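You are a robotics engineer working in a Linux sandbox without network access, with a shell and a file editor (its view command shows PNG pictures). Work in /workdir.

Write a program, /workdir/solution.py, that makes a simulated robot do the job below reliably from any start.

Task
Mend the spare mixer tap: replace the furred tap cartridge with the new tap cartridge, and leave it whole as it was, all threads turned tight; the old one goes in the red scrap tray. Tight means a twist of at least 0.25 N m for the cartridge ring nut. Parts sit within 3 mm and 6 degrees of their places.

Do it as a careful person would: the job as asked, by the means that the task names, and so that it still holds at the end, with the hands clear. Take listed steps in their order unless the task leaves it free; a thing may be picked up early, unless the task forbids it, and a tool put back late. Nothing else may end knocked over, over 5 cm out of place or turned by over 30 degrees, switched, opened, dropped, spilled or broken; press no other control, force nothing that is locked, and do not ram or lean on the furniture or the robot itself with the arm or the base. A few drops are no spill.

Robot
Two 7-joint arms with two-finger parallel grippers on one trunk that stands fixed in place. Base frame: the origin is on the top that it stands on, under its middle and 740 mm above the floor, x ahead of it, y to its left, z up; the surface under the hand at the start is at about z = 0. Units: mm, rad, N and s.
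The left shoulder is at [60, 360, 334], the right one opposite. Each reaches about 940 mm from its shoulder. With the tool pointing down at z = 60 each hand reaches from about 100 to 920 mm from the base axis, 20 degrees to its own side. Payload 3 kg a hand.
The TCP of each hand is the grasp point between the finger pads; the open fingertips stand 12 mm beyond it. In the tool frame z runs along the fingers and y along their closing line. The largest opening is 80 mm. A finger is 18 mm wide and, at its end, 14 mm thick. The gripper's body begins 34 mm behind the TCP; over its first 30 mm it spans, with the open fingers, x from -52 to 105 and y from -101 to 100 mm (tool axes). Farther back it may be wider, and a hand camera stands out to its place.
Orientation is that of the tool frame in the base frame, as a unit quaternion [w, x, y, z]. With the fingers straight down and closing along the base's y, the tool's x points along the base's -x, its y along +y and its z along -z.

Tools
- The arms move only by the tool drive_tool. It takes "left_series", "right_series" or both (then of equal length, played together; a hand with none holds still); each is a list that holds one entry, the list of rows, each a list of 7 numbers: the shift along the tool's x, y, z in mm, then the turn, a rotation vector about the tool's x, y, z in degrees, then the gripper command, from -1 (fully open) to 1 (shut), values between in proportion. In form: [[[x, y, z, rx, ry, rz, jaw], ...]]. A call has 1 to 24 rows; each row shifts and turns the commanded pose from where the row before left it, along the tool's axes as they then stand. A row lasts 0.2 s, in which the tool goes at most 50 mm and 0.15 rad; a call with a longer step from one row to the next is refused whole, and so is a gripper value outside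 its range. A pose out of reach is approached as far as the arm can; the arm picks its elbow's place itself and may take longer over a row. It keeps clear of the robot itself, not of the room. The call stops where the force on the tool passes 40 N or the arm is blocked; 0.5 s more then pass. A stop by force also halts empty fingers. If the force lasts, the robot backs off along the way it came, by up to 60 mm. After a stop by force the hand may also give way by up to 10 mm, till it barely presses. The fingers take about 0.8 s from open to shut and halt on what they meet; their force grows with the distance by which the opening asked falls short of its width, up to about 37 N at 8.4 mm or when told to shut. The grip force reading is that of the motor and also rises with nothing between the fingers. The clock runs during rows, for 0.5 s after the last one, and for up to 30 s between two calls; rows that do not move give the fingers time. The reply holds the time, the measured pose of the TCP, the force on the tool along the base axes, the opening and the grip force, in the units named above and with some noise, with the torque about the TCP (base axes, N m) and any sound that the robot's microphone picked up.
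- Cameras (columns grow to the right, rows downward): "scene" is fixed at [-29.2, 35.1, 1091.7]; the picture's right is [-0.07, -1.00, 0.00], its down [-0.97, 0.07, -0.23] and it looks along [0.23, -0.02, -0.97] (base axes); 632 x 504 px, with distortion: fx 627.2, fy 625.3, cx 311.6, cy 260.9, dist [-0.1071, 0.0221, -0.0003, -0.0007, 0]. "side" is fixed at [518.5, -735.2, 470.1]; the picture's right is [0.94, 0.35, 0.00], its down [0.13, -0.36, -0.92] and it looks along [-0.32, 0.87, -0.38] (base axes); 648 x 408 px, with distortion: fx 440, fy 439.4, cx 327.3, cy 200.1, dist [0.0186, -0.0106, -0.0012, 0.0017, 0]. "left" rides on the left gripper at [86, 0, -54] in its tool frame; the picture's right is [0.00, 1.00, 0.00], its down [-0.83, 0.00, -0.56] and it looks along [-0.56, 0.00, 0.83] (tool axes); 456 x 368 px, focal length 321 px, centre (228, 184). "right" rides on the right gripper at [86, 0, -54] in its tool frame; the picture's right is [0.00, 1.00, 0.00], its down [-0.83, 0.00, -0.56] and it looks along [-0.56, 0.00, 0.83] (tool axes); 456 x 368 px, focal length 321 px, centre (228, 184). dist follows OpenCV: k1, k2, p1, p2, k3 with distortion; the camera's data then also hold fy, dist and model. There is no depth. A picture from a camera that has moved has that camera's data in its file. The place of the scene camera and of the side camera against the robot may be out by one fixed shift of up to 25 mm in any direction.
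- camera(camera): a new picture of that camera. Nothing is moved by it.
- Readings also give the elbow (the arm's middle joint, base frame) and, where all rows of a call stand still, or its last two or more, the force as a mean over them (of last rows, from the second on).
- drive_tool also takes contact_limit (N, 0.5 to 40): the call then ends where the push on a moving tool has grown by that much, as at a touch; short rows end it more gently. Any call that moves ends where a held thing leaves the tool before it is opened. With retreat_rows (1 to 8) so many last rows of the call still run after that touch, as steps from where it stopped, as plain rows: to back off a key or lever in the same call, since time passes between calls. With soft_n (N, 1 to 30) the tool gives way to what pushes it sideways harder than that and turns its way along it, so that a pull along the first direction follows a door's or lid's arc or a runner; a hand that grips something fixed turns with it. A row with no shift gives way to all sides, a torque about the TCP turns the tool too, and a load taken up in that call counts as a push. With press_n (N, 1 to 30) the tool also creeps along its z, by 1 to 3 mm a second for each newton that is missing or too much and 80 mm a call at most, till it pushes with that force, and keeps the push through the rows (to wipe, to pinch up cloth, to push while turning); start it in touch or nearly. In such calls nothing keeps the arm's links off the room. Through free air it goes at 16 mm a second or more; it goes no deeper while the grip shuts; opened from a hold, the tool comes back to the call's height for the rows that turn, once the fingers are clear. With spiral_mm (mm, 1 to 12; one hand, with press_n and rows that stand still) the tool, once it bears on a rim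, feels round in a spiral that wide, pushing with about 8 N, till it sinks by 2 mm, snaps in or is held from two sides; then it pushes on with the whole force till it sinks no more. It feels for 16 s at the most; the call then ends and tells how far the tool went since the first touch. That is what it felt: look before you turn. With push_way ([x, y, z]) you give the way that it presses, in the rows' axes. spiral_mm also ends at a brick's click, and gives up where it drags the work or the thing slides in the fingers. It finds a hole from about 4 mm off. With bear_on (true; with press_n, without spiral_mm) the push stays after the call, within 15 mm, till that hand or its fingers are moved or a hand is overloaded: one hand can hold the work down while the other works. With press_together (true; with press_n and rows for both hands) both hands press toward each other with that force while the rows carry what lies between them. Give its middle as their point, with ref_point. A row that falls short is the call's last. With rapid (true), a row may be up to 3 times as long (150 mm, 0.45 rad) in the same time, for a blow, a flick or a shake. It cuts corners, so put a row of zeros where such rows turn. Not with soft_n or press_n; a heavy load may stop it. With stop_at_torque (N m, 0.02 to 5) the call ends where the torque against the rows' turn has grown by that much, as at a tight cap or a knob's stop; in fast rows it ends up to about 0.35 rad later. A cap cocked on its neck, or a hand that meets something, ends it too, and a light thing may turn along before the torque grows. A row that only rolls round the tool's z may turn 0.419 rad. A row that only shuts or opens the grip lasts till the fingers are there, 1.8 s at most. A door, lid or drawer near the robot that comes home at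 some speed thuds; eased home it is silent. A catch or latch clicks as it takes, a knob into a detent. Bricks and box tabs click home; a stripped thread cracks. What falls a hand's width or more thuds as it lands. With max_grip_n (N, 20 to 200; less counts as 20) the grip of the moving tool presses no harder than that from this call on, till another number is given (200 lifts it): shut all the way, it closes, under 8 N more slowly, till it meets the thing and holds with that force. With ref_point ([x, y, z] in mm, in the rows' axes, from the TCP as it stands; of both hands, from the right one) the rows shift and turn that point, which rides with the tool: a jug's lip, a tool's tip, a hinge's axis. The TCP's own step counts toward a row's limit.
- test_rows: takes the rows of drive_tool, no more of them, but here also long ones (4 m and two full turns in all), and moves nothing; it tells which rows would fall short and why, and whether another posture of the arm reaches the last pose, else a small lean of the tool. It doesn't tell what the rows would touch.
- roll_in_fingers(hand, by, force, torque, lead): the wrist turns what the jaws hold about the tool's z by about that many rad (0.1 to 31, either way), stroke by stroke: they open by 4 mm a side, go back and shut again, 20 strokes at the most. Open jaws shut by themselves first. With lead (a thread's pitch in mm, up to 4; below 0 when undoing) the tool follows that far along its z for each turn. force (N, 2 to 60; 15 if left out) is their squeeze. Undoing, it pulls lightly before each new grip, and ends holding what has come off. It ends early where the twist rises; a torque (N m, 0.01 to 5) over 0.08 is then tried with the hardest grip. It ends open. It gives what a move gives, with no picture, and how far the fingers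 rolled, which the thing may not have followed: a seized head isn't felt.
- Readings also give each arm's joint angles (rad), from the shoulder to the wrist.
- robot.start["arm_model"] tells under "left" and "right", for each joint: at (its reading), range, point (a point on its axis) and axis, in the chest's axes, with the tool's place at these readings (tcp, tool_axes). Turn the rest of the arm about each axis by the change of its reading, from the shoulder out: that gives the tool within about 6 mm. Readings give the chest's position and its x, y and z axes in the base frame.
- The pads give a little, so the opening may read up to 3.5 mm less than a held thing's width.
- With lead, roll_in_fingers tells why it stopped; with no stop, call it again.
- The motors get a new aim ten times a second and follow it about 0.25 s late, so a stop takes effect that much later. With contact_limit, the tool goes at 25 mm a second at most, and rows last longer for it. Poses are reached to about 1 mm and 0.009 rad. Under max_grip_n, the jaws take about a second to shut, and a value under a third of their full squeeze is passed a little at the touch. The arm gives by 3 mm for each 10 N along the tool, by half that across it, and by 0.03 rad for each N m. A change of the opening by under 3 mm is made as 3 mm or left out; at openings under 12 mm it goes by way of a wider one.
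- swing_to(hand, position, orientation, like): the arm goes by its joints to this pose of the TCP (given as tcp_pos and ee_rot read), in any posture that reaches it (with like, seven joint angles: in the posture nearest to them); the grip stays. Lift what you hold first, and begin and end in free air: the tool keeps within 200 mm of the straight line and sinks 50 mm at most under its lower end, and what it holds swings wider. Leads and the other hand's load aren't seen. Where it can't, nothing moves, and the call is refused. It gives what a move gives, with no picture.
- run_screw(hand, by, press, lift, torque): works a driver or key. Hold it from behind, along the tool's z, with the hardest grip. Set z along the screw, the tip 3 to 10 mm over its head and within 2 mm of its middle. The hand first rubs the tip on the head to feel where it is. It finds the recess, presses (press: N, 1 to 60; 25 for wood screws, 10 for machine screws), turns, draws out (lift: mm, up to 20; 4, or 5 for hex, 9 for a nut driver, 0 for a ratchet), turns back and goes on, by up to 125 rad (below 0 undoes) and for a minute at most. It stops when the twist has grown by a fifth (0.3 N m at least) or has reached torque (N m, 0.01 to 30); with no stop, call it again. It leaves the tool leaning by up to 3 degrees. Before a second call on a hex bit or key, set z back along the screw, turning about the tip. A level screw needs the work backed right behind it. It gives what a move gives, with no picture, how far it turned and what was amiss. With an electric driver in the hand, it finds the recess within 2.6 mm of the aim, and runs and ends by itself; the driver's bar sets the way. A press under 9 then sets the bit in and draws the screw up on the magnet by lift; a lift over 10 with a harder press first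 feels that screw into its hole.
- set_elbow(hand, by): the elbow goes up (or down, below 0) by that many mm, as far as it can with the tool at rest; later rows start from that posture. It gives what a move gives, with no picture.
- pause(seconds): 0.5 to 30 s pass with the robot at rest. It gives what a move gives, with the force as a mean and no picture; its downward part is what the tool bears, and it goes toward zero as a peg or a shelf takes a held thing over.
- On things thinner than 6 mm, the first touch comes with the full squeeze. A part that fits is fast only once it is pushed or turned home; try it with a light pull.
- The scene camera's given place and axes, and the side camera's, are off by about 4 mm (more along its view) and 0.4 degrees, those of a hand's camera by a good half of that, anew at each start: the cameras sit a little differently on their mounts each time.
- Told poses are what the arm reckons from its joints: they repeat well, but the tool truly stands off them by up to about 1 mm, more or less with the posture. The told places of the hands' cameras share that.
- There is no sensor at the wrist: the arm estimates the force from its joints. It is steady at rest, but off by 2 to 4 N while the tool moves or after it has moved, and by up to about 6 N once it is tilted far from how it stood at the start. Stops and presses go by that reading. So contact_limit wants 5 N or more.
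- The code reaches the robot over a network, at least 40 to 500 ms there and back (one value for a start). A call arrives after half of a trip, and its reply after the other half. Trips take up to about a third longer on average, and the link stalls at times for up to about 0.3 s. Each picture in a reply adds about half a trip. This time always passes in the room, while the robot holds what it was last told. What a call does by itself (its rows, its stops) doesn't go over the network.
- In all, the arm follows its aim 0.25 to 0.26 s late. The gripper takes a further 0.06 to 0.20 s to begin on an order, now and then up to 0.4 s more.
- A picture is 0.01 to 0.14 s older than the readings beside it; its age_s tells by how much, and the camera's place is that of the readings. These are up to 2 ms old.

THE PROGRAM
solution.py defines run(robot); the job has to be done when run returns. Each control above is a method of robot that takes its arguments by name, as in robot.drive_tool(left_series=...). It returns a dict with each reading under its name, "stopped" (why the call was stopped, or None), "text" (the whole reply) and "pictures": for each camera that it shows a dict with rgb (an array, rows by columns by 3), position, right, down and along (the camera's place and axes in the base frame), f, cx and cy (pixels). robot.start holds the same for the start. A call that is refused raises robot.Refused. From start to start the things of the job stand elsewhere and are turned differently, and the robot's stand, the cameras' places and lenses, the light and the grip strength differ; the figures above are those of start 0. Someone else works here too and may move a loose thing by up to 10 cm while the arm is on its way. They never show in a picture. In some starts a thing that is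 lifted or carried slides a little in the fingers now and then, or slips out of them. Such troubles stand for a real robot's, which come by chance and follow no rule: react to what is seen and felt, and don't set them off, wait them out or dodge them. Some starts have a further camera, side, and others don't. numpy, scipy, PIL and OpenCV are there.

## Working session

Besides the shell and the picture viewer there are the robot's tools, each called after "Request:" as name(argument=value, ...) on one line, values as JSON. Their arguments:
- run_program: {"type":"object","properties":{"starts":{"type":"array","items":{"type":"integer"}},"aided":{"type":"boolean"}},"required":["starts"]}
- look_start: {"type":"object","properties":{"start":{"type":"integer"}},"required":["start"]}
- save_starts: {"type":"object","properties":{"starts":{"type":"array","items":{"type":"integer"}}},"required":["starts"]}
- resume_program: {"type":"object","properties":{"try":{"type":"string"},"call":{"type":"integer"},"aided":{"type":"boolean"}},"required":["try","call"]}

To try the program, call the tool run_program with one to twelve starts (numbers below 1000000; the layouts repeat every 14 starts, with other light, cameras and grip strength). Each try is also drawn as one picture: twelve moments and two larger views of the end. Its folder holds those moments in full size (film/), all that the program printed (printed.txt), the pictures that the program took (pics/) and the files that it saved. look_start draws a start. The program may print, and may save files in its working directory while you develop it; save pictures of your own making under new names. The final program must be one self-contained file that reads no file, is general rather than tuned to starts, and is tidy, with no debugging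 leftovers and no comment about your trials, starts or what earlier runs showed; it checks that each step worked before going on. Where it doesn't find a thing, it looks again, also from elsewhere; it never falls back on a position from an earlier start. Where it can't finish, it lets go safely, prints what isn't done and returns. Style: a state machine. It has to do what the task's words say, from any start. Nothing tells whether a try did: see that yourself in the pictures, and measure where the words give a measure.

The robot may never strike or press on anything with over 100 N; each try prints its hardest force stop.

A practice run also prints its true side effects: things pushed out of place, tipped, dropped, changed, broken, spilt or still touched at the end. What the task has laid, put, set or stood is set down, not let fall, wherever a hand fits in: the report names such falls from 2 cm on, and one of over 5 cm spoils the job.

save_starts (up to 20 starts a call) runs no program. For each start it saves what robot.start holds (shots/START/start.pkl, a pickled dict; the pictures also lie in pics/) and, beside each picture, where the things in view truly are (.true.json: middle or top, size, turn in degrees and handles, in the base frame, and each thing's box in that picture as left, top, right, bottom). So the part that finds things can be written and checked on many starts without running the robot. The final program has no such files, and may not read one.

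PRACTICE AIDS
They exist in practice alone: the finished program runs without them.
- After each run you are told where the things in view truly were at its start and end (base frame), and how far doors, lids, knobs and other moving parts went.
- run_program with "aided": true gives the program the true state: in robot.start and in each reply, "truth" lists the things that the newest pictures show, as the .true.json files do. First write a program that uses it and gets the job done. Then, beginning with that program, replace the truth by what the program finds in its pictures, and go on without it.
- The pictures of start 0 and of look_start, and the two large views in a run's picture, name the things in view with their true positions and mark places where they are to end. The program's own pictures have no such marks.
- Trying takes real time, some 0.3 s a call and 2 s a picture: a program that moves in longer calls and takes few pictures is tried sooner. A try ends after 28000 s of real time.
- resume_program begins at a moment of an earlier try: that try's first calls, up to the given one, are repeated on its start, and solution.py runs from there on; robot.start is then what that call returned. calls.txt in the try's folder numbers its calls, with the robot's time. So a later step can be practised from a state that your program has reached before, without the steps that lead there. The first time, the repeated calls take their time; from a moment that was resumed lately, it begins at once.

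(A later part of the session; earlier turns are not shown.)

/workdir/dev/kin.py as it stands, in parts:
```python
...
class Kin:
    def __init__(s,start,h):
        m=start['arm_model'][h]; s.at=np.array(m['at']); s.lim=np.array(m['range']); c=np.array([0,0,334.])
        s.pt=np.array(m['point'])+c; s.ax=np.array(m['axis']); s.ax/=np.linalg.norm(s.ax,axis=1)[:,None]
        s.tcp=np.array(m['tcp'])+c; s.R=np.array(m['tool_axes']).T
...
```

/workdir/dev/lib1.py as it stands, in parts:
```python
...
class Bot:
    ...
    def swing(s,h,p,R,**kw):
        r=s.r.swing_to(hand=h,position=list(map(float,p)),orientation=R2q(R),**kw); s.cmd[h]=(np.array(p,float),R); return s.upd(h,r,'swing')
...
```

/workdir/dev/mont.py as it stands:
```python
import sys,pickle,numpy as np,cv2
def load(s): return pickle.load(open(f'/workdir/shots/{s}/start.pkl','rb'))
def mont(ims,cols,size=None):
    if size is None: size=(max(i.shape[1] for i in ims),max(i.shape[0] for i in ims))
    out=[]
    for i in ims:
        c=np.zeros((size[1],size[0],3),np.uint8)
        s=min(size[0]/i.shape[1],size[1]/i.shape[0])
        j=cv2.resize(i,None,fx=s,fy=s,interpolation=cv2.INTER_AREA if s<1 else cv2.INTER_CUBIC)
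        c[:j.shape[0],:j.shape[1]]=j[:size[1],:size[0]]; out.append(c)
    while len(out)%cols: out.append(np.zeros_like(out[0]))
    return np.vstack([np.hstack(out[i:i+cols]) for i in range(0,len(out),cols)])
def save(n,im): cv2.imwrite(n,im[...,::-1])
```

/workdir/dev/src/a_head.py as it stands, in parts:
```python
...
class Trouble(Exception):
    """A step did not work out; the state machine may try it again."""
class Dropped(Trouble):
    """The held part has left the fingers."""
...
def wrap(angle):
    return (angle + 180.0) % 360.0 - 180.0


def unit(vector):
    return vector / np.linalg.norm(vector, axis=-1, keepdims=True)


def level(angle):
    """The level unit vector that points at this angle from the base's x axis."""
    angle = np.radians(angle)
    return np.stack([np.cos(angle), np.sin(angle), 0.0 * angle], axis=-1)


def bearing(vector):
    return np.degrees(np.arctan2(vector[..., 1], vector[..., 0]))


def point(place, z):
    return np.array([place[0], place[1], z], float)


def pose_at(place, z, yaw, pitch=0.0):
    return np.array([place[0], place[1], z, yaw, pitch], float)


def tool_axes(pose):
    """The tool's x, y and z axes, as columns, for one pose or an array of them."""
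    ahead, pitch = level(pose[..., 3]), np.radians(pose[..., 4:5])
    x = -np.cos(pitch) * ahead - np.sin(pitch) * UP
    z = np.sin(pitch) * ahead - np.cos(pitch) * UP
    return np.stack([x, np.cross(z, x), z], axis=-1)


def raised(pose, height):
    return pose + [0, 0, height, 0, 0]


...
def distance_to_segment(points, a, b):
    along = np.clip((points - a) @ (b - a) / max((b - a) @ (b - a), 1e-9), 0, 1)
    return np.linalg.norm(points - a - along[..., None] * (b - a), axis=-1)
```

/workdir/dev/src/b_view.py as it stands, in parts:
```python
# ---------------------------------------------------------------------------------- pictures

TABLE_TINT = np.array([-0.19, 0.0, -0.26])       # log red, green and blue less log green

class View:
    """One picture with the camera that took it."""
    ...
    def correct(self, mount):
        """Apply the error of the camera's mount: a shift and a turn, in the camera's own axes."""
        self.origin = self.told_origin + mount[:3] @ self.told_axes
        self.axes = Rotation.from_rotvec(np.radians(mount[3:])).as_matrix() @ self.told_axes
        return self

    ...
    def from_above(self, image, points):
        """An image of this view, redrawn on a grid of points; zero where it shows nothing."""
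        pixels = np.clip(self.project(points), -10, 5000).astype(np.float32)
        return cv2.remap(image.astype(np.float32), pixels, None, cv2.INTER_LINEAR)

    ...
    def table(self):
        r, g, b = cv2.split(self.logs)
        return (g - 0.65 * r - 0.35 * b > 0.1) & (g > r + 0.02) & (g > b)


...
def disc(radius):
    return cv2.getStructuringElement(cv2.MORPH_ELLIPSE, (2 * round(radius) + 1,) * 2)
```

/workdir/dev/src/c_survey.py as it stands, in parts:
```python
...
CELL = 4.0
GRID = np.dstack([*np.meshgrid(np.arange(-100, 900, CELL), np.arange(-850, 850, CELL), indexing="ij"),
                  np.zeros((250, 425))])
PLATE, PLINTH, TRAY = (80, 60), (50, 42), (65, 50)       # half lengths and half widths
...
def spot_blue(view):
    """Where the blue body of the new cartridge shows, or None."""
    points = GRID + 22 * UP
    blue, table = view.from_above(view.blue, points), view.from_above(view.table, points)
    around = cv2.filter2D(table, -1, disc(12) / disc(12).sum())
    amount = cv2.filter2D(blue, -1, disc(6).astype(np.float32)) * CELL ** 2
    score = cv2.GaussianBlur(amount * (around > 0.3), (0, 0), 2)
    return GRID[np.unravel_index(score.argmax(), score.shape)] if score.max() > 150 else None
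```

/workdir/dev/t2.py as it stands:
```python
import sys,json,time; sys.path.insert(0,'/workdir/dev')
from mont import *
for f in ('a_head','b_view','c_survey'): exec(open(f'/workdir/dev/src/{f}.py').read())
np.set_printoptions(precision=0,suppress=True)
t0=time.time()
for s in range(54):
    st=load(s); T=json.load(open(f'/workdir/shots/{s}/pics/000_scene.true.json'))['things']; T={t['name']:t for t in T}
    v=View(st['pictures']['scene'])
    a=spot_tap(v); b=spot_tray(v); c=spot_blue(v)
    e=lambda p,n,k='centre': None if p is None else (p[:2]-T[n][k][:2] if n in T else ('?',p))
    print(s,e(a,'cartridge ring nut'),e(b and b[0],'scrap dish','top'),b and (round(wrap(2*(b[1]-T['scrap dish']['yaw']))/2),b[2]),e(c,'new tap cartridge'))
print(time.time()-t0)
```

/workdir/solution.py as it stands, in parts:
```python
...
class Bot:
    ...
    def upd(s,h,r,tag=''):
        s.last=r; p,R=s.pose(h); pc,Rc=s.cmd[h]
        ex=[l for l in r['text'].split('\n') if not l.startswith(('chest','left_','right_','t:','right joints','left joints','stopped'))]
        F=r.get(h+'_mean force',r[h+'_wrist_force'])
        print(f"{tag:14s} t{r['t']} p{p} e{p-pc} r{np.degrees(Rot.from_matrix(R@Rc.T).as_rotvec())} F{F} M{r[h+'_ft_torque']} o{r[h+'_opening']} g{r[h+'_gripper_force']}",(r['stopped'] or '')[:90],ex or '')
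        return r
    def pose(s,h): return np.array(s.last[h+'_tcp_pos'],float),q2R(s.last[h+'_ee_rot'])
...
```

View /workdir/dev/m2.png

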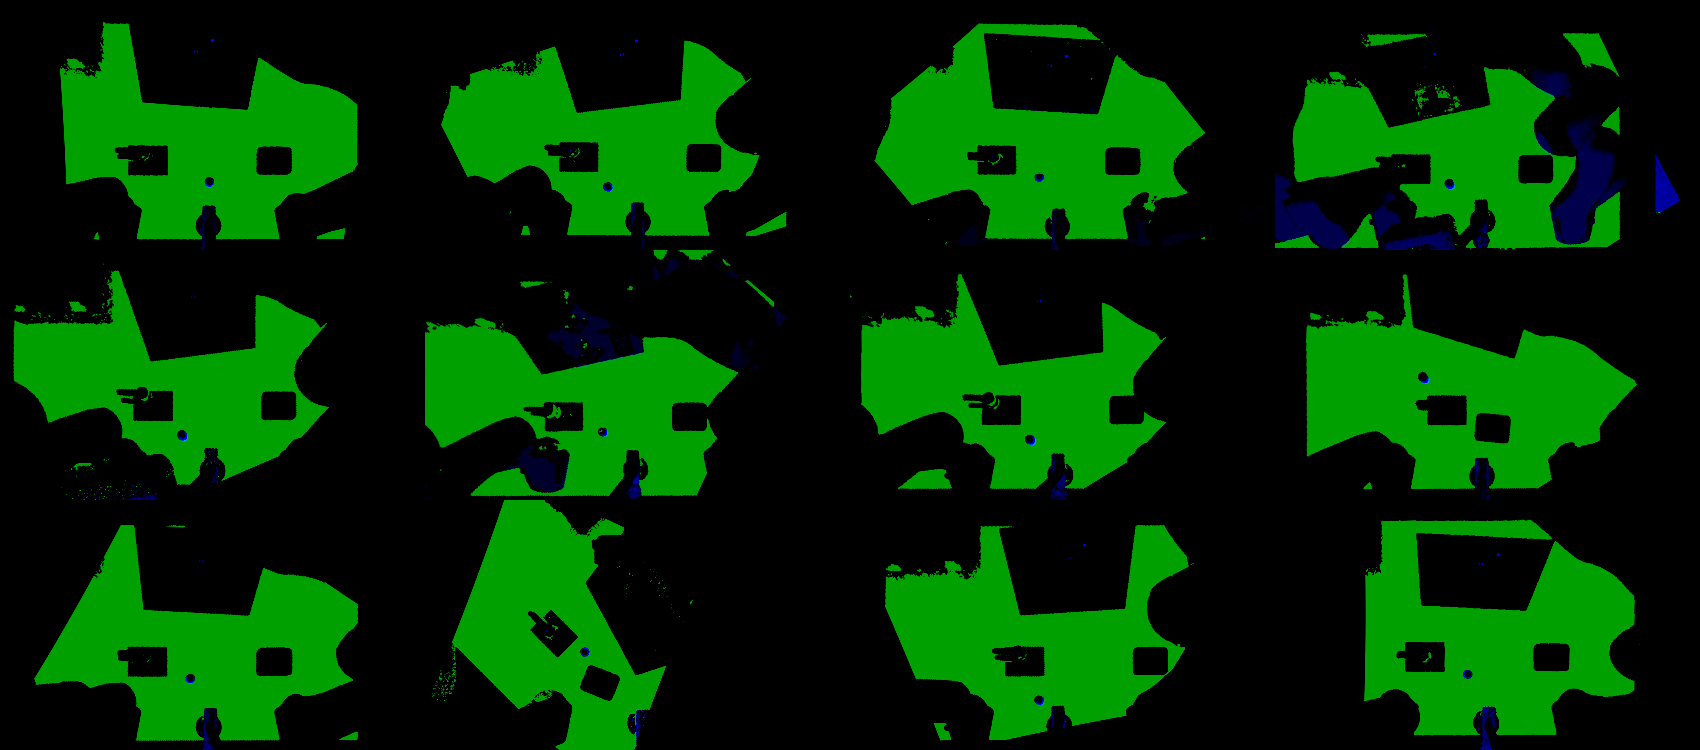

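```bash
cd /workdir; python3 - <<'E'
f='dev/src/b_view.py'; s=open(f).read()
s=s.replace('[-0.19, 0.0, -0.26]','[-0.14, 0.0, -0.25]').replace('> 0.1) & (g > r + 0.02)','> 0.08) & (g > r + 0.01)'); open(f,'w').write(s)
f='dev/src/c_survey.py'; s=open(f).read()
s=s.replace('''    score = cv2.GaussianBlur(amount * (around > 0.3), (0, 0), 2)
''','''    off_mast = np.linalg.norm(GRID, axis=2) > 85
    score = cv2.GaussianBlur(amount * around * off_mast, (0, 0), 2)
''').replace('score.max() > 150','score.max() > 70'); open(f,'w').write(s)
E
python3 dev/t2.py | sed 's/np.True_/T/; s/np.False_/F/; s/True/T/' | awk '/None|F|[0-9][0-9][0-9]\.|[3-9][0-9]\./'
cd dev/src; cat > e_motion.py <<'E'
# ------------------------------------------------------------------------------------ motion

CLUTTER_HEIGHT = 275.0          # whatever is large, or has not been seen, counts as this high
FINGERTIP = 12.3                # beyond the TCP
MAST = [((0, 0, 0), (0, 0, 60), 45), ((-60, 0, 92), (50, 0, 92), 33), ((-10, 0, 100), (-190, 0, 1000), 24)]
HAND = np.array([(x, y, z, 27) for x in (-24, 8) for y in (-76, -38, 0, 38, 76) for z in (-60, -85)]
                + [(86, 0, -54, 22), (55, 0, -72, 16)]
                + [(0, 0, z, 54) for z in (-130, -175, -220)], float)      # balls: x, y, z, radius


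class Room:
    """What the hands must keep clear of."""

    def __init__(self):
        self.to_clutter = np.zeros(GRID.shape[:2])
        self.things = {}        # name: upright cylinders as (x, y, radius, height)
        self.arms = []

    def columns(self):
        return MAST + [(point(arm.shoulder, 0), point(arm.shoulder, z), radius)
                       for arm in self.arms for z, radius in ((70, 82), (334, 60))]

    def map_clutter(self, views, tray):
        """Mark the large things: whatever no view shows as table, unless the robot hides it."""
        free = GRID[..., 0] < 0
        for view in views:
            free |= view.from_above(view.table, GRID) > 0.5
        heights = np.arange(0, 420, 30)[:, None, None, None] / views[0].origin[2]
        sight = GRID + (views[0].origin - GRID) * heights
        for arm in self.arms:
            free |= (np.linalg.norm(sight[..., :2] - arm.shoulder[:2], axis=-1) < 110).any(axis=0)
        free |= np.linalg.norm(GRID - tray, axis=2) < TRAY[0] + 10
        solid = cv2.morphologyEx((~free).astype(np.uint8), cv2.MORPH_CLOSE, disc(3))
        core = cv2.morphologyEx(solid, cv2.MORPH_OPEN, disc(90 / CELL))
        clutter = (cv2.dilate(core, disc(44 / CELL)) & solid).astype(bool)
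        self.to_clutter = ndimage.distance_transform_edt(~clutter) * CELL

    def clearance(self, centres, radii, mover=None, ignore=()):
        """How far each of these balls is from the nearest obstacle, the table apart."""
        cells = np.clip(np.round((centres[..., :2] - GRID[0, 0, :2]) / CELL), 0, np.array(GRID.shape[:2]) - 1)
        aside = self.to_clutter[tuple(np.moveaxis(cells.astype(int), -1, 0))]
        gap = np.hypot(aside, np.maximum(centres[..., 2] - CLUTTER_HEIGHT, 0))
        for name, cylinders in self.things.items():
            for x, y, radius, height in () if name in ignore else cylinders:
                aside = np.maximum(np.linalg.norm(centres[..., :2] - (x, y), axis=-1) - radius, 0)
                gap = np.minimum(gap, np.hypot(aside, np.maximum(centres[..., 2] - height, 0)))
        limbs = [limb for arm in self.arms if arm is not mover for limb in arm.limbs()]
        for a, b, radius in self.columns() + limbs:
            gap = np.minimum(gap, distance_to_segment(centres, np.array(a, float), np.array(b, float)) - radius)
        return gap - radii


class Arm:
    """One arm: its reach, its way round obstacles, and the calls that move it."""

    UPPER, FORE, WRIST_BACK, WRIST_ASIDE = 326.6, 392.8, 207.0, 88.0
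    SPAN = (222.0, 702.0)       # least and greatest distance from the shoulder to the wrist
    ROOMY = 10.0                # the clearance wanted on the way

    def __init__(self, robot, side, room):
        self.robot, self.side, self.room = robot, side, room
        self.reply = robot.start
        self.shoulder = np.array(robot.start["arm_model"][side]["point"][0]) + robot.start["chest position"]
        self.twist_middle = 45.0 if side == "right" else -45.0
        self.pose = self.measured()                 # the commanded pose
        self.opening = 80.0                         # the commanded opening
        self.load = np.zeros((0, 4))                # balls round the held part, in the tool's axes
        self.mount = np.zeros(6)                    # the error of the hand camera's told place
        room.arms.append(self)

    # Readings.

    def read(self, name):
        return np.array(self.reply[f"{self.side}_{name}"], float)

    def axes(self):
        return Rotation.from_quat(np.roll(self.read("ee_rot"), -1)).as_matrix()

    def measured(self):
        axes = self.axes()
        yaw = bearing(axes[:, 1]) - 90
        return np.r_[self.read("tcp_pos"), yaw, np.degrees(np.arctan2(axes[:, 2] @ level(yaw), -axes[2, 2]))]

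    def force(self):
        return self.read("mean force" if f"{self.side}_mean force" in self.reply else "wrist_force")

    def look(self):
        return View(self.robot.camera(camera=self.side)["pictures"][self.side]).correct(self.mount)

    # The arm's shape, reckoned for the posture with the elbow up.

    def polar(self, pose):
        """Bearing and distance from the shoulder, height, twist of the wrist, and pitch."""
        away = pose[..., :3] - self.shoulder
        twist = wrap(pose[..., 3] - bearing(away) - self.twist_middle) + self.twist_middle
        return np.stack([bearing(away), np.hypot(away[..., 0], away[..., 1]), pose[..., 2], twist, pose[..., 4]], -1)

    def unpolar(self, polar):
        place = self.shoulder + level(polar[..., 0]) * polar[..., 1:2]
        return np.stack([place[..., 0], place[..., 1], polar[..., 2], polar[..., 0] + polar[..., 3], polar[..., 4]], -1)

    def joints(self, poses):
        """The elbow, the wrist, and the margin of reach at these poses."""
        fingers = tool_axes(poses)[..., 2]
        flange = poses[..., :3] - self.WRIST_BACK * fingers
        outward = level(bearing(flange - self.shoulder))
        aside = unit(outward - fingers * (outward * fingers).sum(axis=-1, keepdims=True))
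        wrist = flange - self.WRIST_ASIDE * aside
        span = np.linalg.norm(wrist - self.shoulder, axis=-1, keepdims=True)
        toward = (wrist - self.shoulder) / span
        along = (self.UPPER ** 2 - self.FORE ** 2 + span ** 2) / (2 * span)
        upward = unit(UP - toward * toward[..., 2:])
        elbow = self.shoulder + along * toward + np.sqrt(np.maximum(self.UPPER ** 2 - along ** 2, 0)) * upward
        polar = self.polar(poses)
        forearm = unit(wrist - elbow)
        bend = np.degrees(np.arctan2((forearm * aside).sum(axis=-1), (forearm * fingers).sum(axis=-1))) + 12
        margins = [span[..., 0] - self.SPAN[0], self.SPAN[1] - span[..., 0], bend + 20,
                   150 - abs(polar[..., 3] - self.twist_middle), 156 - abs(polar[..., 0])]
        return elbow, wrist, np.min(margins, axis=0)

    def limbs(self):
        elbow, wrist, _ = self.joints(self.pose)
        across, axes = level(self.polar(self.pose)[0] + 90), tool_axes(self.pose)
        palm = self.pose[:3] - 60 * axes[:, 2]
        return [(self.shoulder - 70 * across, self.shoulder + 70 * across, 60), (self.shoulder, elbow, 62),
                (elbow, wrist, 70), (wrist, palm, 70), (palm - 70 * axes[:, 1], palm + 70 * axes[:, 1], 60)]

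    def clearance(self, poses, ignore=(), opening=None):
        """The clearance of the hand, its load and the forearm at each pose; below 0 if out of reach."""
        half = (self.opening if opening is None else opening) / 2
        fingers = [(0, sign * (half + out), z, radius) for sign in (-1, 1)
                   for out, z, radius in ((8, 2, 11), (11, -12, 13), (14, -26, 15))]
        balls = np.vstack([HAND, fingers, self.load])
        elbow, wrist, reach = self.joints(poses)
        centres = poses[..., None, :3] + balls[:, :3] @ np.swapaxes(tool_axes(poses), -1, -2)
        forearm = wrist[..., None, :] + (elbow - wrist)[..., None, :] * np.array([[0], [0.2], [0.4], [0.6]])
        gaps = self.room.clearance(np.concatenate([centres, forearm], axis=-2), np.r_[balls[:, 3], [60] * 4],
                                   self, ignore)
        over_table = (centres[..., :len(HAND), 2] - HAND[:, 3]).min(axis=-1)
        return np.where(reach < 0, reach - 100, np.minimum(gaps.min(axis=-1), over_table))

    # Planning.

    def routes(self, goal, start=None, ignore=()):
        """Free ways to the goal, the lowest first; each is a list of legs, each an array of poses."""
        start = self.pose if start is None else start
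        a, b = self.polar(start), self.polar(goal)
        ends = self.clearance(np.array([start, goal]), ignore)
        wanted = min(self.ROOMY, ends.min() - 1)
        share = np.linspace(0, 1, 21)[:, None]
        turns = (share, np.clip(2.5 * share, 0, 1), np.clip(2.5 * share - 1.5, 0, 1))
        heights = [None] + [max(a[2], b[2]) + rise for rise in (0, 25, 55, 90, 140, 200, 270, 340)]
        for height, bulge, turn in product(heights, (0, 60, -60, 140, -140), turns):
            across = a + (b - a) * np.hstack([share] * 3 + [turn] * 2)
            across[:, 1] += bulge * np.sin(np.pi * share[:, 0])
            if height is not None:
                across[:, 2] = height
            legs = [np.linspace(a, across[0], 9), across, np.linspace(across[-1], b, 9)]
            legs = [self.unpolar(leg) for leg in legs if np.ptp(leg, axis=0).max() > 0.01]
            if not legs or self.clearance(np.vstack(legs), ignore).min() >= wanted:
                yield legs

    def rows(self, poses):
        poses = np.vstack([self.pose, poses])
        axes = tool_axes(poses)
        shifts = np.einsum("nij,ni->nj", axes[:-1], np.diff(poses[:, :3], axis=0))
        turns = Rotation.from_matrix(np.swapaxes(axes[:-1], 1, 2) @ axes[1:]).as_rotvec(degrees=True)
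        return np.c_[shifts, turns, np.full(len(shifts), 1 - self.opening / 40)].tolist()

    def can_follow(self, poses):
        reply = self.robot.test_rows(**{f"{self.side}_series": [self.rows(np.array(poses))]})
        return not reply.get(f"{self.side} hand would fall short")

    # Moving.

    def drive(self, poses, **options):
        """Play these poses, one a row. Tells whether the call was stopped by a touch or a twist."""
        for first in range(0, len(poses), 24):
            batch = np.array(poses[first:first + 24])
            self.reply = self.robot.drive_tool(**{f"{self.side}_series": [self.rows(batch)]}, **options)
            stopped, short = self.reply["stopped"], "as far as the arm can" in self.reply["text"]
            self.pose = self.measured() if stopped or short else batch[-1]
            if stopped and "left the tool" in stopped:
                raise Dropped(stopped)
            if short or (stopped and not options):
                raise Trouble(f"the {self.side} arm was stopped: {stopped or 'out of reach'}")
            if stopped:
                return True
        return False

    def steps(self, leg, step):
        """The leg cut into rows."""
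        leg = np.vstack([self.pose, leg])
        leg[:, 3] = np.unwrap(leg[:, 3], period=360)
        change = np.diff(leg, axis=0)
        cost = np.maximum(np.linalg.norm(change[:, :3], axis=1) / step, np.hypot(change[:, 3], change[:, 4]) / 8)
        clock = np.r_[0, np.cumsum(cost + 1e-6)]
        ticks = np.linspace(0, clock[-1], int(np.ceil(clock[-1])) + 1)[1:]
        return np.stack([np.interp(ticks, clock, column) for column in leg.T], axis=1)

    def move(self, pose, step=20.0, rest=0, **options):
        """Go straight to the pose, and rest there for so many rows."""
        return self.drive([*self.steps([pose], step)] + [pose] * rest, **options)

    def travel(self, goal, then=(), ignore=()):
        """Go round the obstacles to the goal, if the arm can do that and then go on as told."""
        for _, legs in zip(range(5), self.routes(goal, ignore=ignore)):
            corners = [pose for leg in legs for pose in leg[2::2] if len(leg) > 9 or pose is not None]
            if self.can_follow(corners + list(then) or [goal]):
                for leg in legs:
                    self.drive(self.steps(leg, 25.0 if len(self.load) else 40.0))
                return True
        return False

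    def settle(self):
        """In free air: bring the reckoned pose in line with the measured one, and go to it exactly."""
        goal = self.pose
        for _ in range(3):
            error = self.measured() - goal
            if np.linalg.norm(error[:3]) < 0.35 and abs(wrap(error[3:])).max() < 0.4:
                return
            self.pose = self.measured()
            self.move(goal, rest=2)

    def jaws(self, opening, rest=3):
        self.opening = opening
        self.drive([self.pose] * rest)
        return float(self.read("opening"))

    def raise_elbow(self):
        rise = self.joints(self.pose)[0][2] - self.read("elbow")[2]
        if rise > 12:
            self.reply = self.robot.set_elbow(hand=self.side, by=float(rise))


E
cd /workdir; cat > dev/build.sh <<'E'
#!/bin/bash
# build.sh [extra dev files...]
cd /workdir; cat dev/src/[a-y]_*.py > solution.py; for f in "$@"; do cat $f >> solution.py; done; python3 -m py_compile solution.py && wc -l solution.py
E
chmod +x dev/build.sh
cat > dev/log.py <<'E'


# ---- dev only
import pickle, time as _time
np.set_printoptions(precision=1, suppress=True, linewidth=220)
class Spy:
    """Wraps the robot: prints each call, saves pictures with truth."""
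    def __init__(s, robot, verbose=True):
        s.r=robot; s.start=robot.start; s.last=robot.start; s.Refused=robot.Refused; s.n=0; s.tag=''; s.log=[]; s.verbose=verbose
        s.truth={t['name']:t for t in robot.start.get('truth') or []}
    def __getattr__(s,name):
        def call(**kw):
            try: r=getattr(s.r,name)(**kw)
            except s.Refused as e:
                print('   REFUSED',name,e); raise
            s.n+=1
            if name=='camera':
                c=kw['camera']; p=dict(r['pictures'][c]); p['rgb']=cv2.imencode('.png',p['rgb'][...,::-1])[1]
                for t in r.get('truth') or []: s.truth[t['name']]=t
                import sys; f=sys._getframe(1); st=[]
                while f and len(st)<4: st.append(f.f_code.co_name); f=f.f_back
                rec=dict(n=s.n,cam=c,tag=s.tag,stack=st,pic=p,truth=r.get('truth'),rd={k:v for k,v in s.last.items() if k not in('pictures','truth','arm_model')})
                with open('log.pkl','ab') as o: pickle.dump(rec,o)
                if s.verbose: print(f'  {s.n} pic {c} {st[1:3]}',' | '.join(f"{t['name'][:6]} {[int(v) for v in t['centre']]} {t['yaw']:.0f} {t['tilt']}" for t in r.get('truth') or [] if any(k in t['name'] for k in('cartridge','lever'))))
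            elif name=='test_rows':
                bad=[v for k,v in r.items() if 'fall short' in k and v]
                if bad and s.verbose: print(f'  {s.n} test short',str(bad)[:150])
            else:
                s.last=r; h=kw.get('hand') or ('left' if 'left_series' in kw else 'right')
                ex=[l for l in r['text'].split('\n') if not l.startswith(('chest','left_','right_','t:','right joints','left joints','stopped'))]
                R=Rotation.from_quat(np.roll(r[h+'_ee_rot'],-1)).as_matrix(); yaw=bearing(R[:,1])-90; pit=np.degrees(np.arctan2(R[:,2]@level(yaw),-R[2,2]))
                if s.verbose: print(f"  {s.n} {name[:5]} {h[0]} t{r['t']:.0f} {np.array(r[h+'_tcp_pos'])} {wrap(yaw):.1f} {pit:.1f} F{np.array(r.get(h+'_mean force',r[h+'_wrist_force']))} Mz{r[h+'_ft_torque'][2]} o{r[h+'_opening']} g{r[h+'_gripper_force']:.0f} q3 {r[h+'_joint angles'][2]:.1f}",(r['stopped'] or '')[:60],str(ex)[:120] if ex else '')
            return r
        return call
E
cat > dev/x1.py <<'E'
def run(robot):
    r=Spy(robot); room=Room(); L=Arm(r,'left',room); R=Arm(r,'right',room)
    for a,az in ((L,130),(R,-100)):
        print(a.travel(a.unpolar(np.array([az,470,430,0,0.]))))
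    v=View(r.camera(camera='scene')['pictures']['scene'])
    T=r.truth; tap=point(T['cartridge ring nut']['centre'],0); tray=point(T['scrap dish']['top'],0)
    room.map_clutter([v,View(r.start['pictures']['scene'])],tray)
    az=np.clip(wrap(bearing(tap-L.shoulder)+180),-155,155)
    print(L.travel(L.unpolar(np.array([az,470,430,0,0.]))))
    ys=np.arange(-60,300,15.)
    for z in (225,165,128,97):
        print(z,np.array([R.clearance(pose_at(tap,z,y)) for y in ys]).astype(int))
    y0=ys[np.argmax([min(R.clearance(pose_at(tap,225,y)),40)-abs(y-110)/100 for y in ys])]
    print(R.travel(pose_at(tap,225,y0))); R.raise_elbow(); R.settle(); R.look()
    r.verbose=False
    for z in (225,165,128,97):
        print(z,[int(y) for y in ys if R.can_follow([pose_at(tap,300,y0),pose_at(tap,300,(y+y0)/2),pose_at(tap,300,y),pose_at(tap,z,y)])])
    print(r.test_rows(right_series=[R.rows(np.array([pose_at(tap,225,y0-45),pose_at(tap,128,y0-90)]))])['text'])
    r.verbose=True
    az=bearing(tray-R.shoulder)
    for p in (0,-10,-15,-20,-25,-30): print(p,R.clearance(pose_at(tray+level(az)*15,54,az,p)),R.clearance(pose_at(tray+level(az)*15,110,az,p)))
    g=pose_at(tray+level(az)*15,110,az,-27)
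    print(R.travel(g,[raised(g,-50)])); R.look(); R.move(raised(g,-50)); R.look(); print(R.read('joint angles'),R.read('elbow'),R.joints(R.pose))
    r.camera(camera='side')
E
dev/build.sh dev/log.py dev/x1.py
```

```text
31.19956398010254
516 solution.py
```

Request:
run_program(starts=[2,13], aided=true)

```text
start 2: the program ran to its end; ended at 55 s after 121 calls; force stops 0; side effects: none; picture: runs/017_start2/film.png
truly, at the start (base frame, mm): new tap cartridge middle [336.0, 303.0, 34.0], turned -82.0 degrees; cartridge ring nut middle [210.0, 290.0, 96.0], turned 180.0 degrees; mixer lever middle [210.0, 324.0, 129.0], turned 180.0 degrees; scrap dish top [205.0, -210.0, 4.0], turned -90.0 degrees; leaflet middle [547.0, 103.0, 133.0], turned -82.0 degrees; hobby tool box lid middle [634.0, 640.0, 167.0], turned to -0.0 degrees (shut 0.0, open 105.0); hobby tool box middle [635.0, 640.0, 62.0], turned -90.0 degrees; third socket switch middle [758.0, -255.0, 287.0], turned to -7.0 degrees (shut -7.0, open 7.0); fourth socket switch middle [758.0, -285.0, 287.0], turned to 7.0 degrees (shut -7.0, open 7.0)
truly, at the end (base frame, mm): new tap cartridge middle [336.0, 303.0, 34.0], turned -82.0 degrees; cartridge ring nut middle [210.0, 290.0, 96.0], turned 180.0 degrees; mixer lever middle [210.0, 324.0, 129.0], turned 180.0 degrees; scrap dish top [205.0, -210.0, 4.0], turned -90.0 degrees; red scrap tray middle [205.0, -210.0, 13.0], turned -90.0 degrees; leaflet middle [547.0, 103.0, 133.0], turned -82.0 degrees
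truly, parts that move: hobby tool box lid turns from 0 (shut) to 105 (open) degrees: -0 at the start, -0 to -0 on the way, -0 at the end; third socket switch turns from -7 (shut) to 7 (open) degrees: -7 at the start, -7 to -7 on the way, -7 at the end; fourth socket switch turns from -7 (shut) to 7 (open) degrees: 7 at the start, 7 to 7 on the way, 7 at the end
d 0.0 rad; no clear posture reaches the last pose from here; it doe
  10 test short ['row 11, 12, 13, 14 (row 11: the arm would meet the other arm; short by 43.0 mm and 0.0 rad; no clear posture reaches the last pose from here; it doe
  11 test short ['row 11, 12, 13, 14 (row 11: the arm would meet the other arm; short by 26.0 mm and 0.0 rad; no clear posture reaches the last pose from here; it doe
  12 test short ['row 11, 12, 13, 14 (row 11: the arm would meet the other arm; short by 25.0 mm and 0.0 rad; no clear posture reaches the last pose from here; it doe
  13 test short ['row 11, 12, 13, 14 (row 11: the arm would meet the other arm; short by 32.0 mm and 0.0 rad; no clear posture reaches the last pose from here; it doe
False
  14 drive r t21 [ -22.3 -823.3  429.5] -100.3 0.1 F[ 0.4  0.8 -0. ] Mz0.11 o80.0 g0 q3 -0.6  
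  15 drive r t23 [ -22.1 -822.3  430.8] -99.8 0.1 F[ 0.9 -0.6 -0.5] Mz0.14 o80.0 g0 q3 -0.6  
  16 drive r t24 [ -21.7 -823.1  430.1] -99.8 -0.4 F[-0.5  0.1  0.5] Mz0.13 o80.0 g0 q3 -0.6  
  17 pic right ['run', '<module>'] new ta [336, 303, 34] -82 0 | cartri [210, 290, 96] 180 0 | mixer  [210, 324, 129] 180 0
225 []
165 []
128 []
97 []
right hand would fall short: row 1, 2 (row 1: the arm would meet the robot's body; short by 794.0 mm and 1.85 rad; no clear posture reaches the last pose from here; it does with the tool turned by [-0.07, 0.244, 0.0] rad about the base axes)
0 -167.8648065680442 -185.22844647257082
-10 -138.59111390000314 -148.94833463568773
-15 -121.34895116396564 -129.72262674922757
-20 -103.04922748051308 -110.19578606694722
-25 71.2356289404222 74.41725668839126
-30 66.96152422706632 88.4714359910771
  116 drive r t50 [ 216.1 -200.   432.7] 45.9 -26.8 F[ 0.9 -1.6  0.1] Mz-0.03 o80.0 g0 q3 0.4  
  117 drive r t53 [ 215.9 -198.9  112.9] 46.0 -27.0 F[-0.1 -1.4  0.5] Mz0.09 o80.0 g0 q3 0.8  
True
  118 pic right ['run', '<module>'] new ta [336, 303, 34] -82 0 | cartri [210, 290, 96] 180 0 | mixer  [210, 324, 129] 180 0
  119 drive r t54 [ 216.9 -198.8   62.5] 46.0 -27.0 F[-0.2 -0.1  1.1] Mz0.13 o80.0 g0 q3 0.8  
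  120 pic right ['run', '<module>'] new ta [336, 303, 34] -82 0 | cartri [210, 290, 96] 180 0 | mixer  [210, 324, 129] 180 0
[-0.   0.   0.8  2.9 -0.   0.7  0. ] [ 125.1 -302.   649.2] (array([ 122.9, -295. ,  647.9]), array([ 226.2, -188. ,  284.4]), np.float64(22.375264421749705))
  121 pic side ['<module>', '_run_code'] new ta [336, 303, 34] -82 0 | cartri [210, 290, 96] 180 0 | mixer  [210, 324, 129] 180 0

start 13: the program ran to its end; ended at 35 s after 121 calls; force stops 0; side effects: none; picture: runs/017_start13/film.png
truly, at the start (base frame, mm): new tap cartridge middle [131.0, 57.0, 34.0], turned -92.0 degrees; cartridge ring nut middle [210.0, 240.0, 96.0], turned 180.0 degrees; mixer lever middle [210.0, 274.0, 129.0], turned 180.0 degrees; scrap dish top [205.0, -260.0, 4.0], turned -90.0 degrees; hobby tool box lid middle [634.0, 590.0, 167.0], turned to -0.0 degrees (shut 0.0, open 105.0); leaflet middle [552.0, 52.0, 133.0], turned -94.0 degrees; hobby tool box middle [635.0, 590.0, 62.0], turned -90.0 degrees
truly, at the end (base frame, mm): new tap cartridge middle [131.0, 57.0, 34.0], turned -92.0 degrees; cartridge ring nut middle [210.0, 240.0, 96.0], turned 180.0 degrees; mixer lever middle [210.0, 274.0, 129.0], turned 180.0 degrees; scrap dish top [205.0, -260.0, 4.0], turned -90.0 degrees; red scrap tray middle [205.0, -260.0, 13.0], turned -90.0 degrees; leaflet middle [552.0, 52.0, 133.0], turned -94.0 degrees
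truly, parts that move: hobby tool box lid turns from 0 (shut) to 105 (open) degrees: -0 at the start, -0 to -0 on the way, -0 at the end
  32   25   27   28   34   47 -114]
  9 test short ['row 13, 14 (row 13: the arm would meet the other arm; short by 51.0 mm and 0.0 rad; another posture of the arm reaches the last pose)']
  10 test short ['row 13, 14 (row 13: the arm would meet the other arm; short by 51.0 mm and 0.0 rad; another posture of the arm reaches the last pose)']
  11 test short ['row 13, 14 (row 13: the arm would meet the other arm; short by 51.0 mm and 0.0 rad; another posture of the arm reaches the last pose)']
  12 test short ['row 13, 14 (row 13: the arm would meet the other arm; short by 51.0 mm and 0.0 rad; another posture of the arm reaches the last pose)']
  13 test short ['row 13, 14 (row 13: the arm would meet the other arm; short by 51.0 mm and 0.0 rad; another posture of the arm reaches the last pose)']
False
  14 set_e r t19 [ -20.5 -822.7  430.2] -100.1 0.1 F[-0.7 -1.3  0.4] Mz-0.01 o80.0 g0 q3 -0.5  
  15 drive r t20 [ -23.  -822.1  430.2] -100.1 0.1 F[-0.  -1.1  0.2] Mz0.02 o80.0 g0 q3 -0.5  
  16 drive r t22 [ -21.8 -822.6  429.7] -99.6 -0.4 F[ 0.6 -1.5 -0.4] Mz-0.04 o80.0 g0 q3 -0.5  
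  17 drive r t23 [ -20.8 -823.   429.9] -100.1 0.1 F[-0.1 -1.7 -0. ] Mz-0.03 o80.0 g0 q3 -0.5  
  18 pic right ['run', '<module>'] new ta [131, 57, 34] -92 0 | cartri [210, 240, 96] 180 0 | mixer  [210, 274, 129] 180 0
225 []
165 []
128 []
97 []
right hand would fall short: row 1, 2 (row 1: the arm would meet the robot's body; short by 743.0 mm and 1.868 rad; another posture of the arm reaches the last pose)
0 -195.58045362940587 -217.55718452403346
-10 -168.96377603515776 -181.62284648014247
-15 -152.35612368837718 -162.4180786077277
-20 -134.43770561704062 -142.8944486423768
-25 -115.66754458102977 -123.2724289848151
-30 57.368701570136864 -103.70773574967697
  117 drive r t34 [ 219.6 -253.4  108.8] 34.7 -27.2 F[ 0.3 -1.5  0.9] Mz-0.22 o80.0 g0 q3 1.0  
True
  118 pic right ['run', '<module>'] new ta [131, 57, 34] -92 0 | cartri [210, 240, 96] 180 0 | mixer  [210, 274, 129] 180 0
  119 drive r t35 [ 220.  -253.6   59. ] 34.5 -27.2 F[-0.4 -2.7  0.9] Mz-0.09 o80.0 g0 q3 1.2  
  120 pic right ['run', '<module>'] new ta [131, 57, 34] -92 0 | cartri [210, 240, 96] 180 0 | mixer  [210, 274, 129] 180 0
[-0.6 -0.1  1.2  3.   0.1  0.6 -0.1] [ 104.9 -297.1  651.2] (array([ 118.6, -319.6,  653.1]), array([ 230.2, -242.6,  284.4]), np.float64(-9.48836434938184))
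  121 pic side ['<module>', '_run_code'] new ta [131, 57, 34] -92 0 | cartri [210, 240, 96] 180 0 | mixer  [210, 274, 129] 180 0
```

```bash
cd /workdir; head -22 runs/017_start2/printed.txt | cut -c1-200; head -20 runs/017_start13/printed.txt | cut -c1-200
```

```text
  2 drive l t6 [-241.5  720.5  430.6] 129.9 0.2 F[ 1.2 -1.3  0.6] Mz0.04 o80.0 g0 q3 -0.8  
True
  4 drive r t12 [ 361.1 -769.8  409.9] -68.1 -0.1 F[ 0.4 -0.5  0.4] Mz0.08 o80.0 g0 q3 -0.3  
  5 drive r t16 [ -20.2 -822.5  429.9] -99.8 0.1 F[1.7 0.  0.4] Mz0.17 o80.0 g0 q3 -0.6  
True
  6 pic scene ['<module>', '_run_code'] new ta [336, 303, 34] -82 0 | cartri [210, 290, 96] 180 0 | mixer  [210, 324, 129] 180 0
  8 drive l t18 [-365.3  559.3  430.6] 155.0 0.4 F[1.  0.5 0. ] Mz0.02 o80.0 g0 q3 -0.9  
True
225 [-127 -117 -102    0   12   26   14    6    2    0    0    7   18   32   45   43   27   14    5   -1    2    2    9 -112]
165 [-127 -117 -102    0   12   31   18    6    2    0    0    9   26   45   47   47   39   20    5   -1    2    2    9 -112]
128 [-127 -117 -102    0   12   31   18    6    2    0    0    9   26   45   48   48   39   20    5   -1    2    2    9 -112]
97 [-127 -117 -102    0   12   31   18    6    2    0    0    9   26   45   50   50   39   20    5   -1    2    2    9 -112]
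  9 test short ['row 11, 12, 13, 14 (row 11: the arm would meet the other arm; short by 34.0 mm and 0.0 rad; no clear posture reaches the last pose from here; it doe
  10 test short ['row 11, 12, 13, 14 (row 11: the arm would meet the other arm; short by 43.0 mm and 0.0 rad; no clear posture reaches the last pose from here; it doe
  11 test short ['row 11, 12, 13, 14 (row 11: the arm would meet the other arm; short by 26.0 mm and 0.0 rad; no clear posture reaches the last pose from here; it doe
  12 test short ['row 11, 12, 13, 14 (row 11: the arm would meet the other arm; short by 25.0 mm and 0.0 rad; no clear posture reaches the last pose from here; it doe
  13 test short ['row 11, 12, 13, 14 (row 11: the arm would meet the other arm; short by 32.0 mm and 0.0 rad; no clear posture reaches the last pose from here; it doe
False
  14 drive r t21 [ -22.3 -823.3  429.5] -100.3 0.1 F[ 0.4  0.8 -0. ] Mz0.11 o80.0 g0 q3 -0.6  
  15 drive r t23 [ -22.1 -822.3  430.8] -99.8 0.1 F[ 0.9 -0.6 -0.5] Mz0.14 o80.0 g0 q3 -0.6  
  16 drive r t24 [ -21.7 -823.1  430.1] -99.8 -0.4 F[-0.5  0.1  0.5] Mz0.13 o80.0 g0 q3 -0.6  
  17 pic right ['run', '<module>'] new ta [336, 303, 34] -82 0 | cartri [210, 290, 96] 180 0 | mixer  [210, 324, 129] 180 0
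  2 drive l t6 [-241.2  720.5  430.3] 130.1 0.0 F[ 0.7 -0.5  0.8] Mz0.23 o80.0 g0 q3 -0.8  
True
  4 drive r t12 [ 361.  -799.5  423.9] -67.2 -0.2 F[-0.4 -1.7 -0.2] Mz0.01 o80.0 g0 q3 -0.6  
  5 drive r t15 [ -21.4 -821.9  430. ] -100.1 0.1 F[-0.4 -1.5  0.8] Mz0.05 o80.0 g0 q3 -0.8  
True
  6 pic scene ['<module>', '_run_code'] new ta [131, 57, 34] -92 0 | cartri [210, 240, 96] 180 0 | mixer  [210, 274, 129] 180 0
  8 drive l t17 [-306.2  653.6  430.7] 141.4 -0.1 F[1.9 1.  1.5] Mz0.16 o80.0 g0 q3 -0.8  
True
225 [-129 -115 -100   36   53   41   33   28   26   26   33   43   57   72   71   54   41   32   25   27   28   34   43 -114]
165 [-129 -115 -100   36   54   44   33   28   26   26   34   49   68   74   74   64   46   32   25   27   28   34   47 -114]
128 [-129 -115 -100   36   54   44   33   28   26   26   34   49   68   75   75   64   46   32   25   27   28   34   47 -114]
97 [-129 -115 -100   36   54   44   33   28   26   26   34   49   68   76   76   64   46   32   25   27   28   34   47 -114]
  9 test short ['row 13, 14 (row 13: the arm would meet the other arm; short by 51.0 mm and 0.0 rad; another posture of the arm reaches the last pose)']
  10 test short ['row 13, 14 (row 13: the arm would meet the other arm; short by 51.0 mm and 0.0 rad; another posture of the arm reaches the last pose)']
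  11 test short ['row 13, 14 (row 13: the arm would meet the other arm; short by 51.0 mm and 0.0 rad; another posture of the arm reaches the last pose)']
  12 test short ['row 13, 14 (row 13: the arm would meet the other arm; short by 51.0 mm and 0.0 rad; another posture of the arm reaches the last pose)']
  13 test short ['row 13, 14 (row 13: the arm would meet the other arm; short by 51.0 mm and 0.0 rad; another posture of the arm reaches the last pose)']
False
  14 set_e r t19 [ -20.5 -822.7  430.2] -100.1 0.1 F[-0.7 -1.3  0.4] Mz-0.01 o80.0 g0 q3 -0.5  
  15 drive r t20 [ -23.  -822.1  430.2] -100.1 0.1 F[-0.  -1.1  0.2] Mz0.02 o80.0 g0 q3 -0.5  
```

View /workdir/runs/017_start2/film.png

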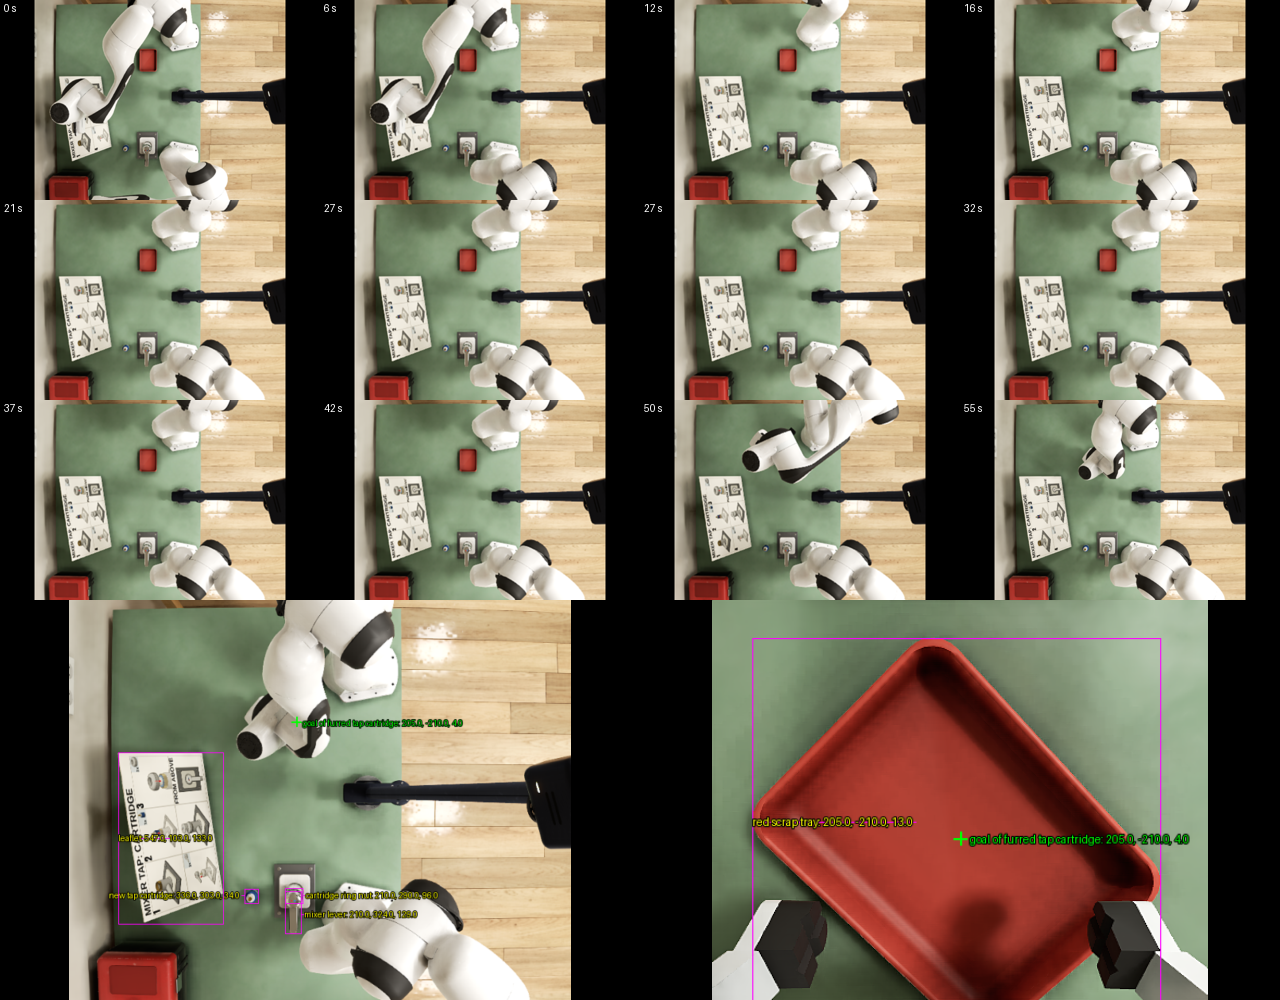

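```bash
cd /workdir; python3 - <<'E'
f='dev/src/e_motion.py'; s=open(f).read()
s=s.replace('''    def limbs(self):''','''    def posture(self, pose):
        """The joint angles of the posture with the elbow up, near enough to choose it by."""
        elbow, wrist, _ = self.joints(pose)
        turn = bearing(wrist - self.shoulder)
        upper, fore, fingers = (np.degrees(np.arctan2(limb @ level(turn), limb[2])) for limb in
                                (elbow - self.shoulder, wrist - elbow, tool_axes(pose)[:, 2]))
        upper, fore, mirror = upper - 14.6, fore % 360 + 12.1, np.sign(self.twist_middle)
        twist = self.polar(pose)[3] + wrap(self.polar(pose)[0] - turn)
        return np.radians([mirror * turn, upper, 0, fore - upper, 0, wrap(fingers - fore), -mirror * twist])

    def limbs(self):''')
a=s.index('    def raise_elbow')
s=s[:a]+'''    def swing(self, pose):
        """Go to a pose in free air by the joints, into the posture with the elbow up."""
        turn = np.roll(Rotation.from_matrix(tool_axes(pose)).as_quat(), 1)
        try:
            self.reply = self.robot.swing_to(hand=self.side, position=pose[:3].tolist(), orientation=turn.tolist(),
                                             like=self.posture(pose).tolist())
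        except self.robot.Refused:
            return False
        self.pose = self.measured() if self.reply["stopped"] else pose
        return not self.reply["stopped"]

    def swing_round(self, turn):
        """From a high pose, sweep round the shoulder till the arm points this way."""
        a, b = self.polar(self.pose), np.array([turn, 470.0, 430.0, 0.0, 0.0])
        stages = np.linspace(a, b, int(abs(b[0] - a[0]) // 65) + 2)[1:]
        stages[:, 1:3] = b[1:3]
        if not all(self.swing(pose) for pose in self.unpolar(stages)):
            raise Trouble(f"the {self.side} arm cannot swing round")


'''
open(f,'w').write(s)
E
cat > dev/x1.py <<'E'
def run(robot):
    r=Spy(robot); room=Room(); L=Arm(r,'left',room); R=Arm(r,'right',room)
    for a,az in ((L,130),(R,-80)):
        a.swing_round(az); print(a.read('joint angles')*57.3,a.posture(a.pose)*57.3)
    v=View(r.camera(camera='scene')['pictures']['scene'])
    T=r.truth; tap=point(T['cartridge ring nut']['centre'],0); tray=point(T['scrap dish']['top'],0)
    room.map_clutter([v,View(r.start['pictures']['scene'])],tray)
    az=np.clip(wrap(bearing(tap-L.shoulder)+180),-155,155)
    L.swing_round(az); R.swing_round(45)
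    ys=np.arange(-30,285,15.)
    print(R.travel(pose_at([300,100],330,110))); R.swing(R.pose); print(R.read('joint angles')*57.3,R.posture(R.pose)*57.3)
    r.verbose=False
    for da in (0,-15,-30):
      L.swing_round(az+da); print('az',az+da)
      for z in (225,165,128,97):
        print(z,[int(y) for y in ys if R.can_follow([pose_at([300,100],330,(y+110)/2),pose_at([300,100],z,y),pose_at(tap,z,y)])])
    L.swing_round(az)
    print(r.test_rows(right_series=[R.rows(np.array([pose_at([300,100],128,90),pose_at(tap,128,90)]))])['text'])
    r.camera(camera='side')
E
dev/build.sh dev/log.py dev/x1.py
```

```text
535 solution.py
```

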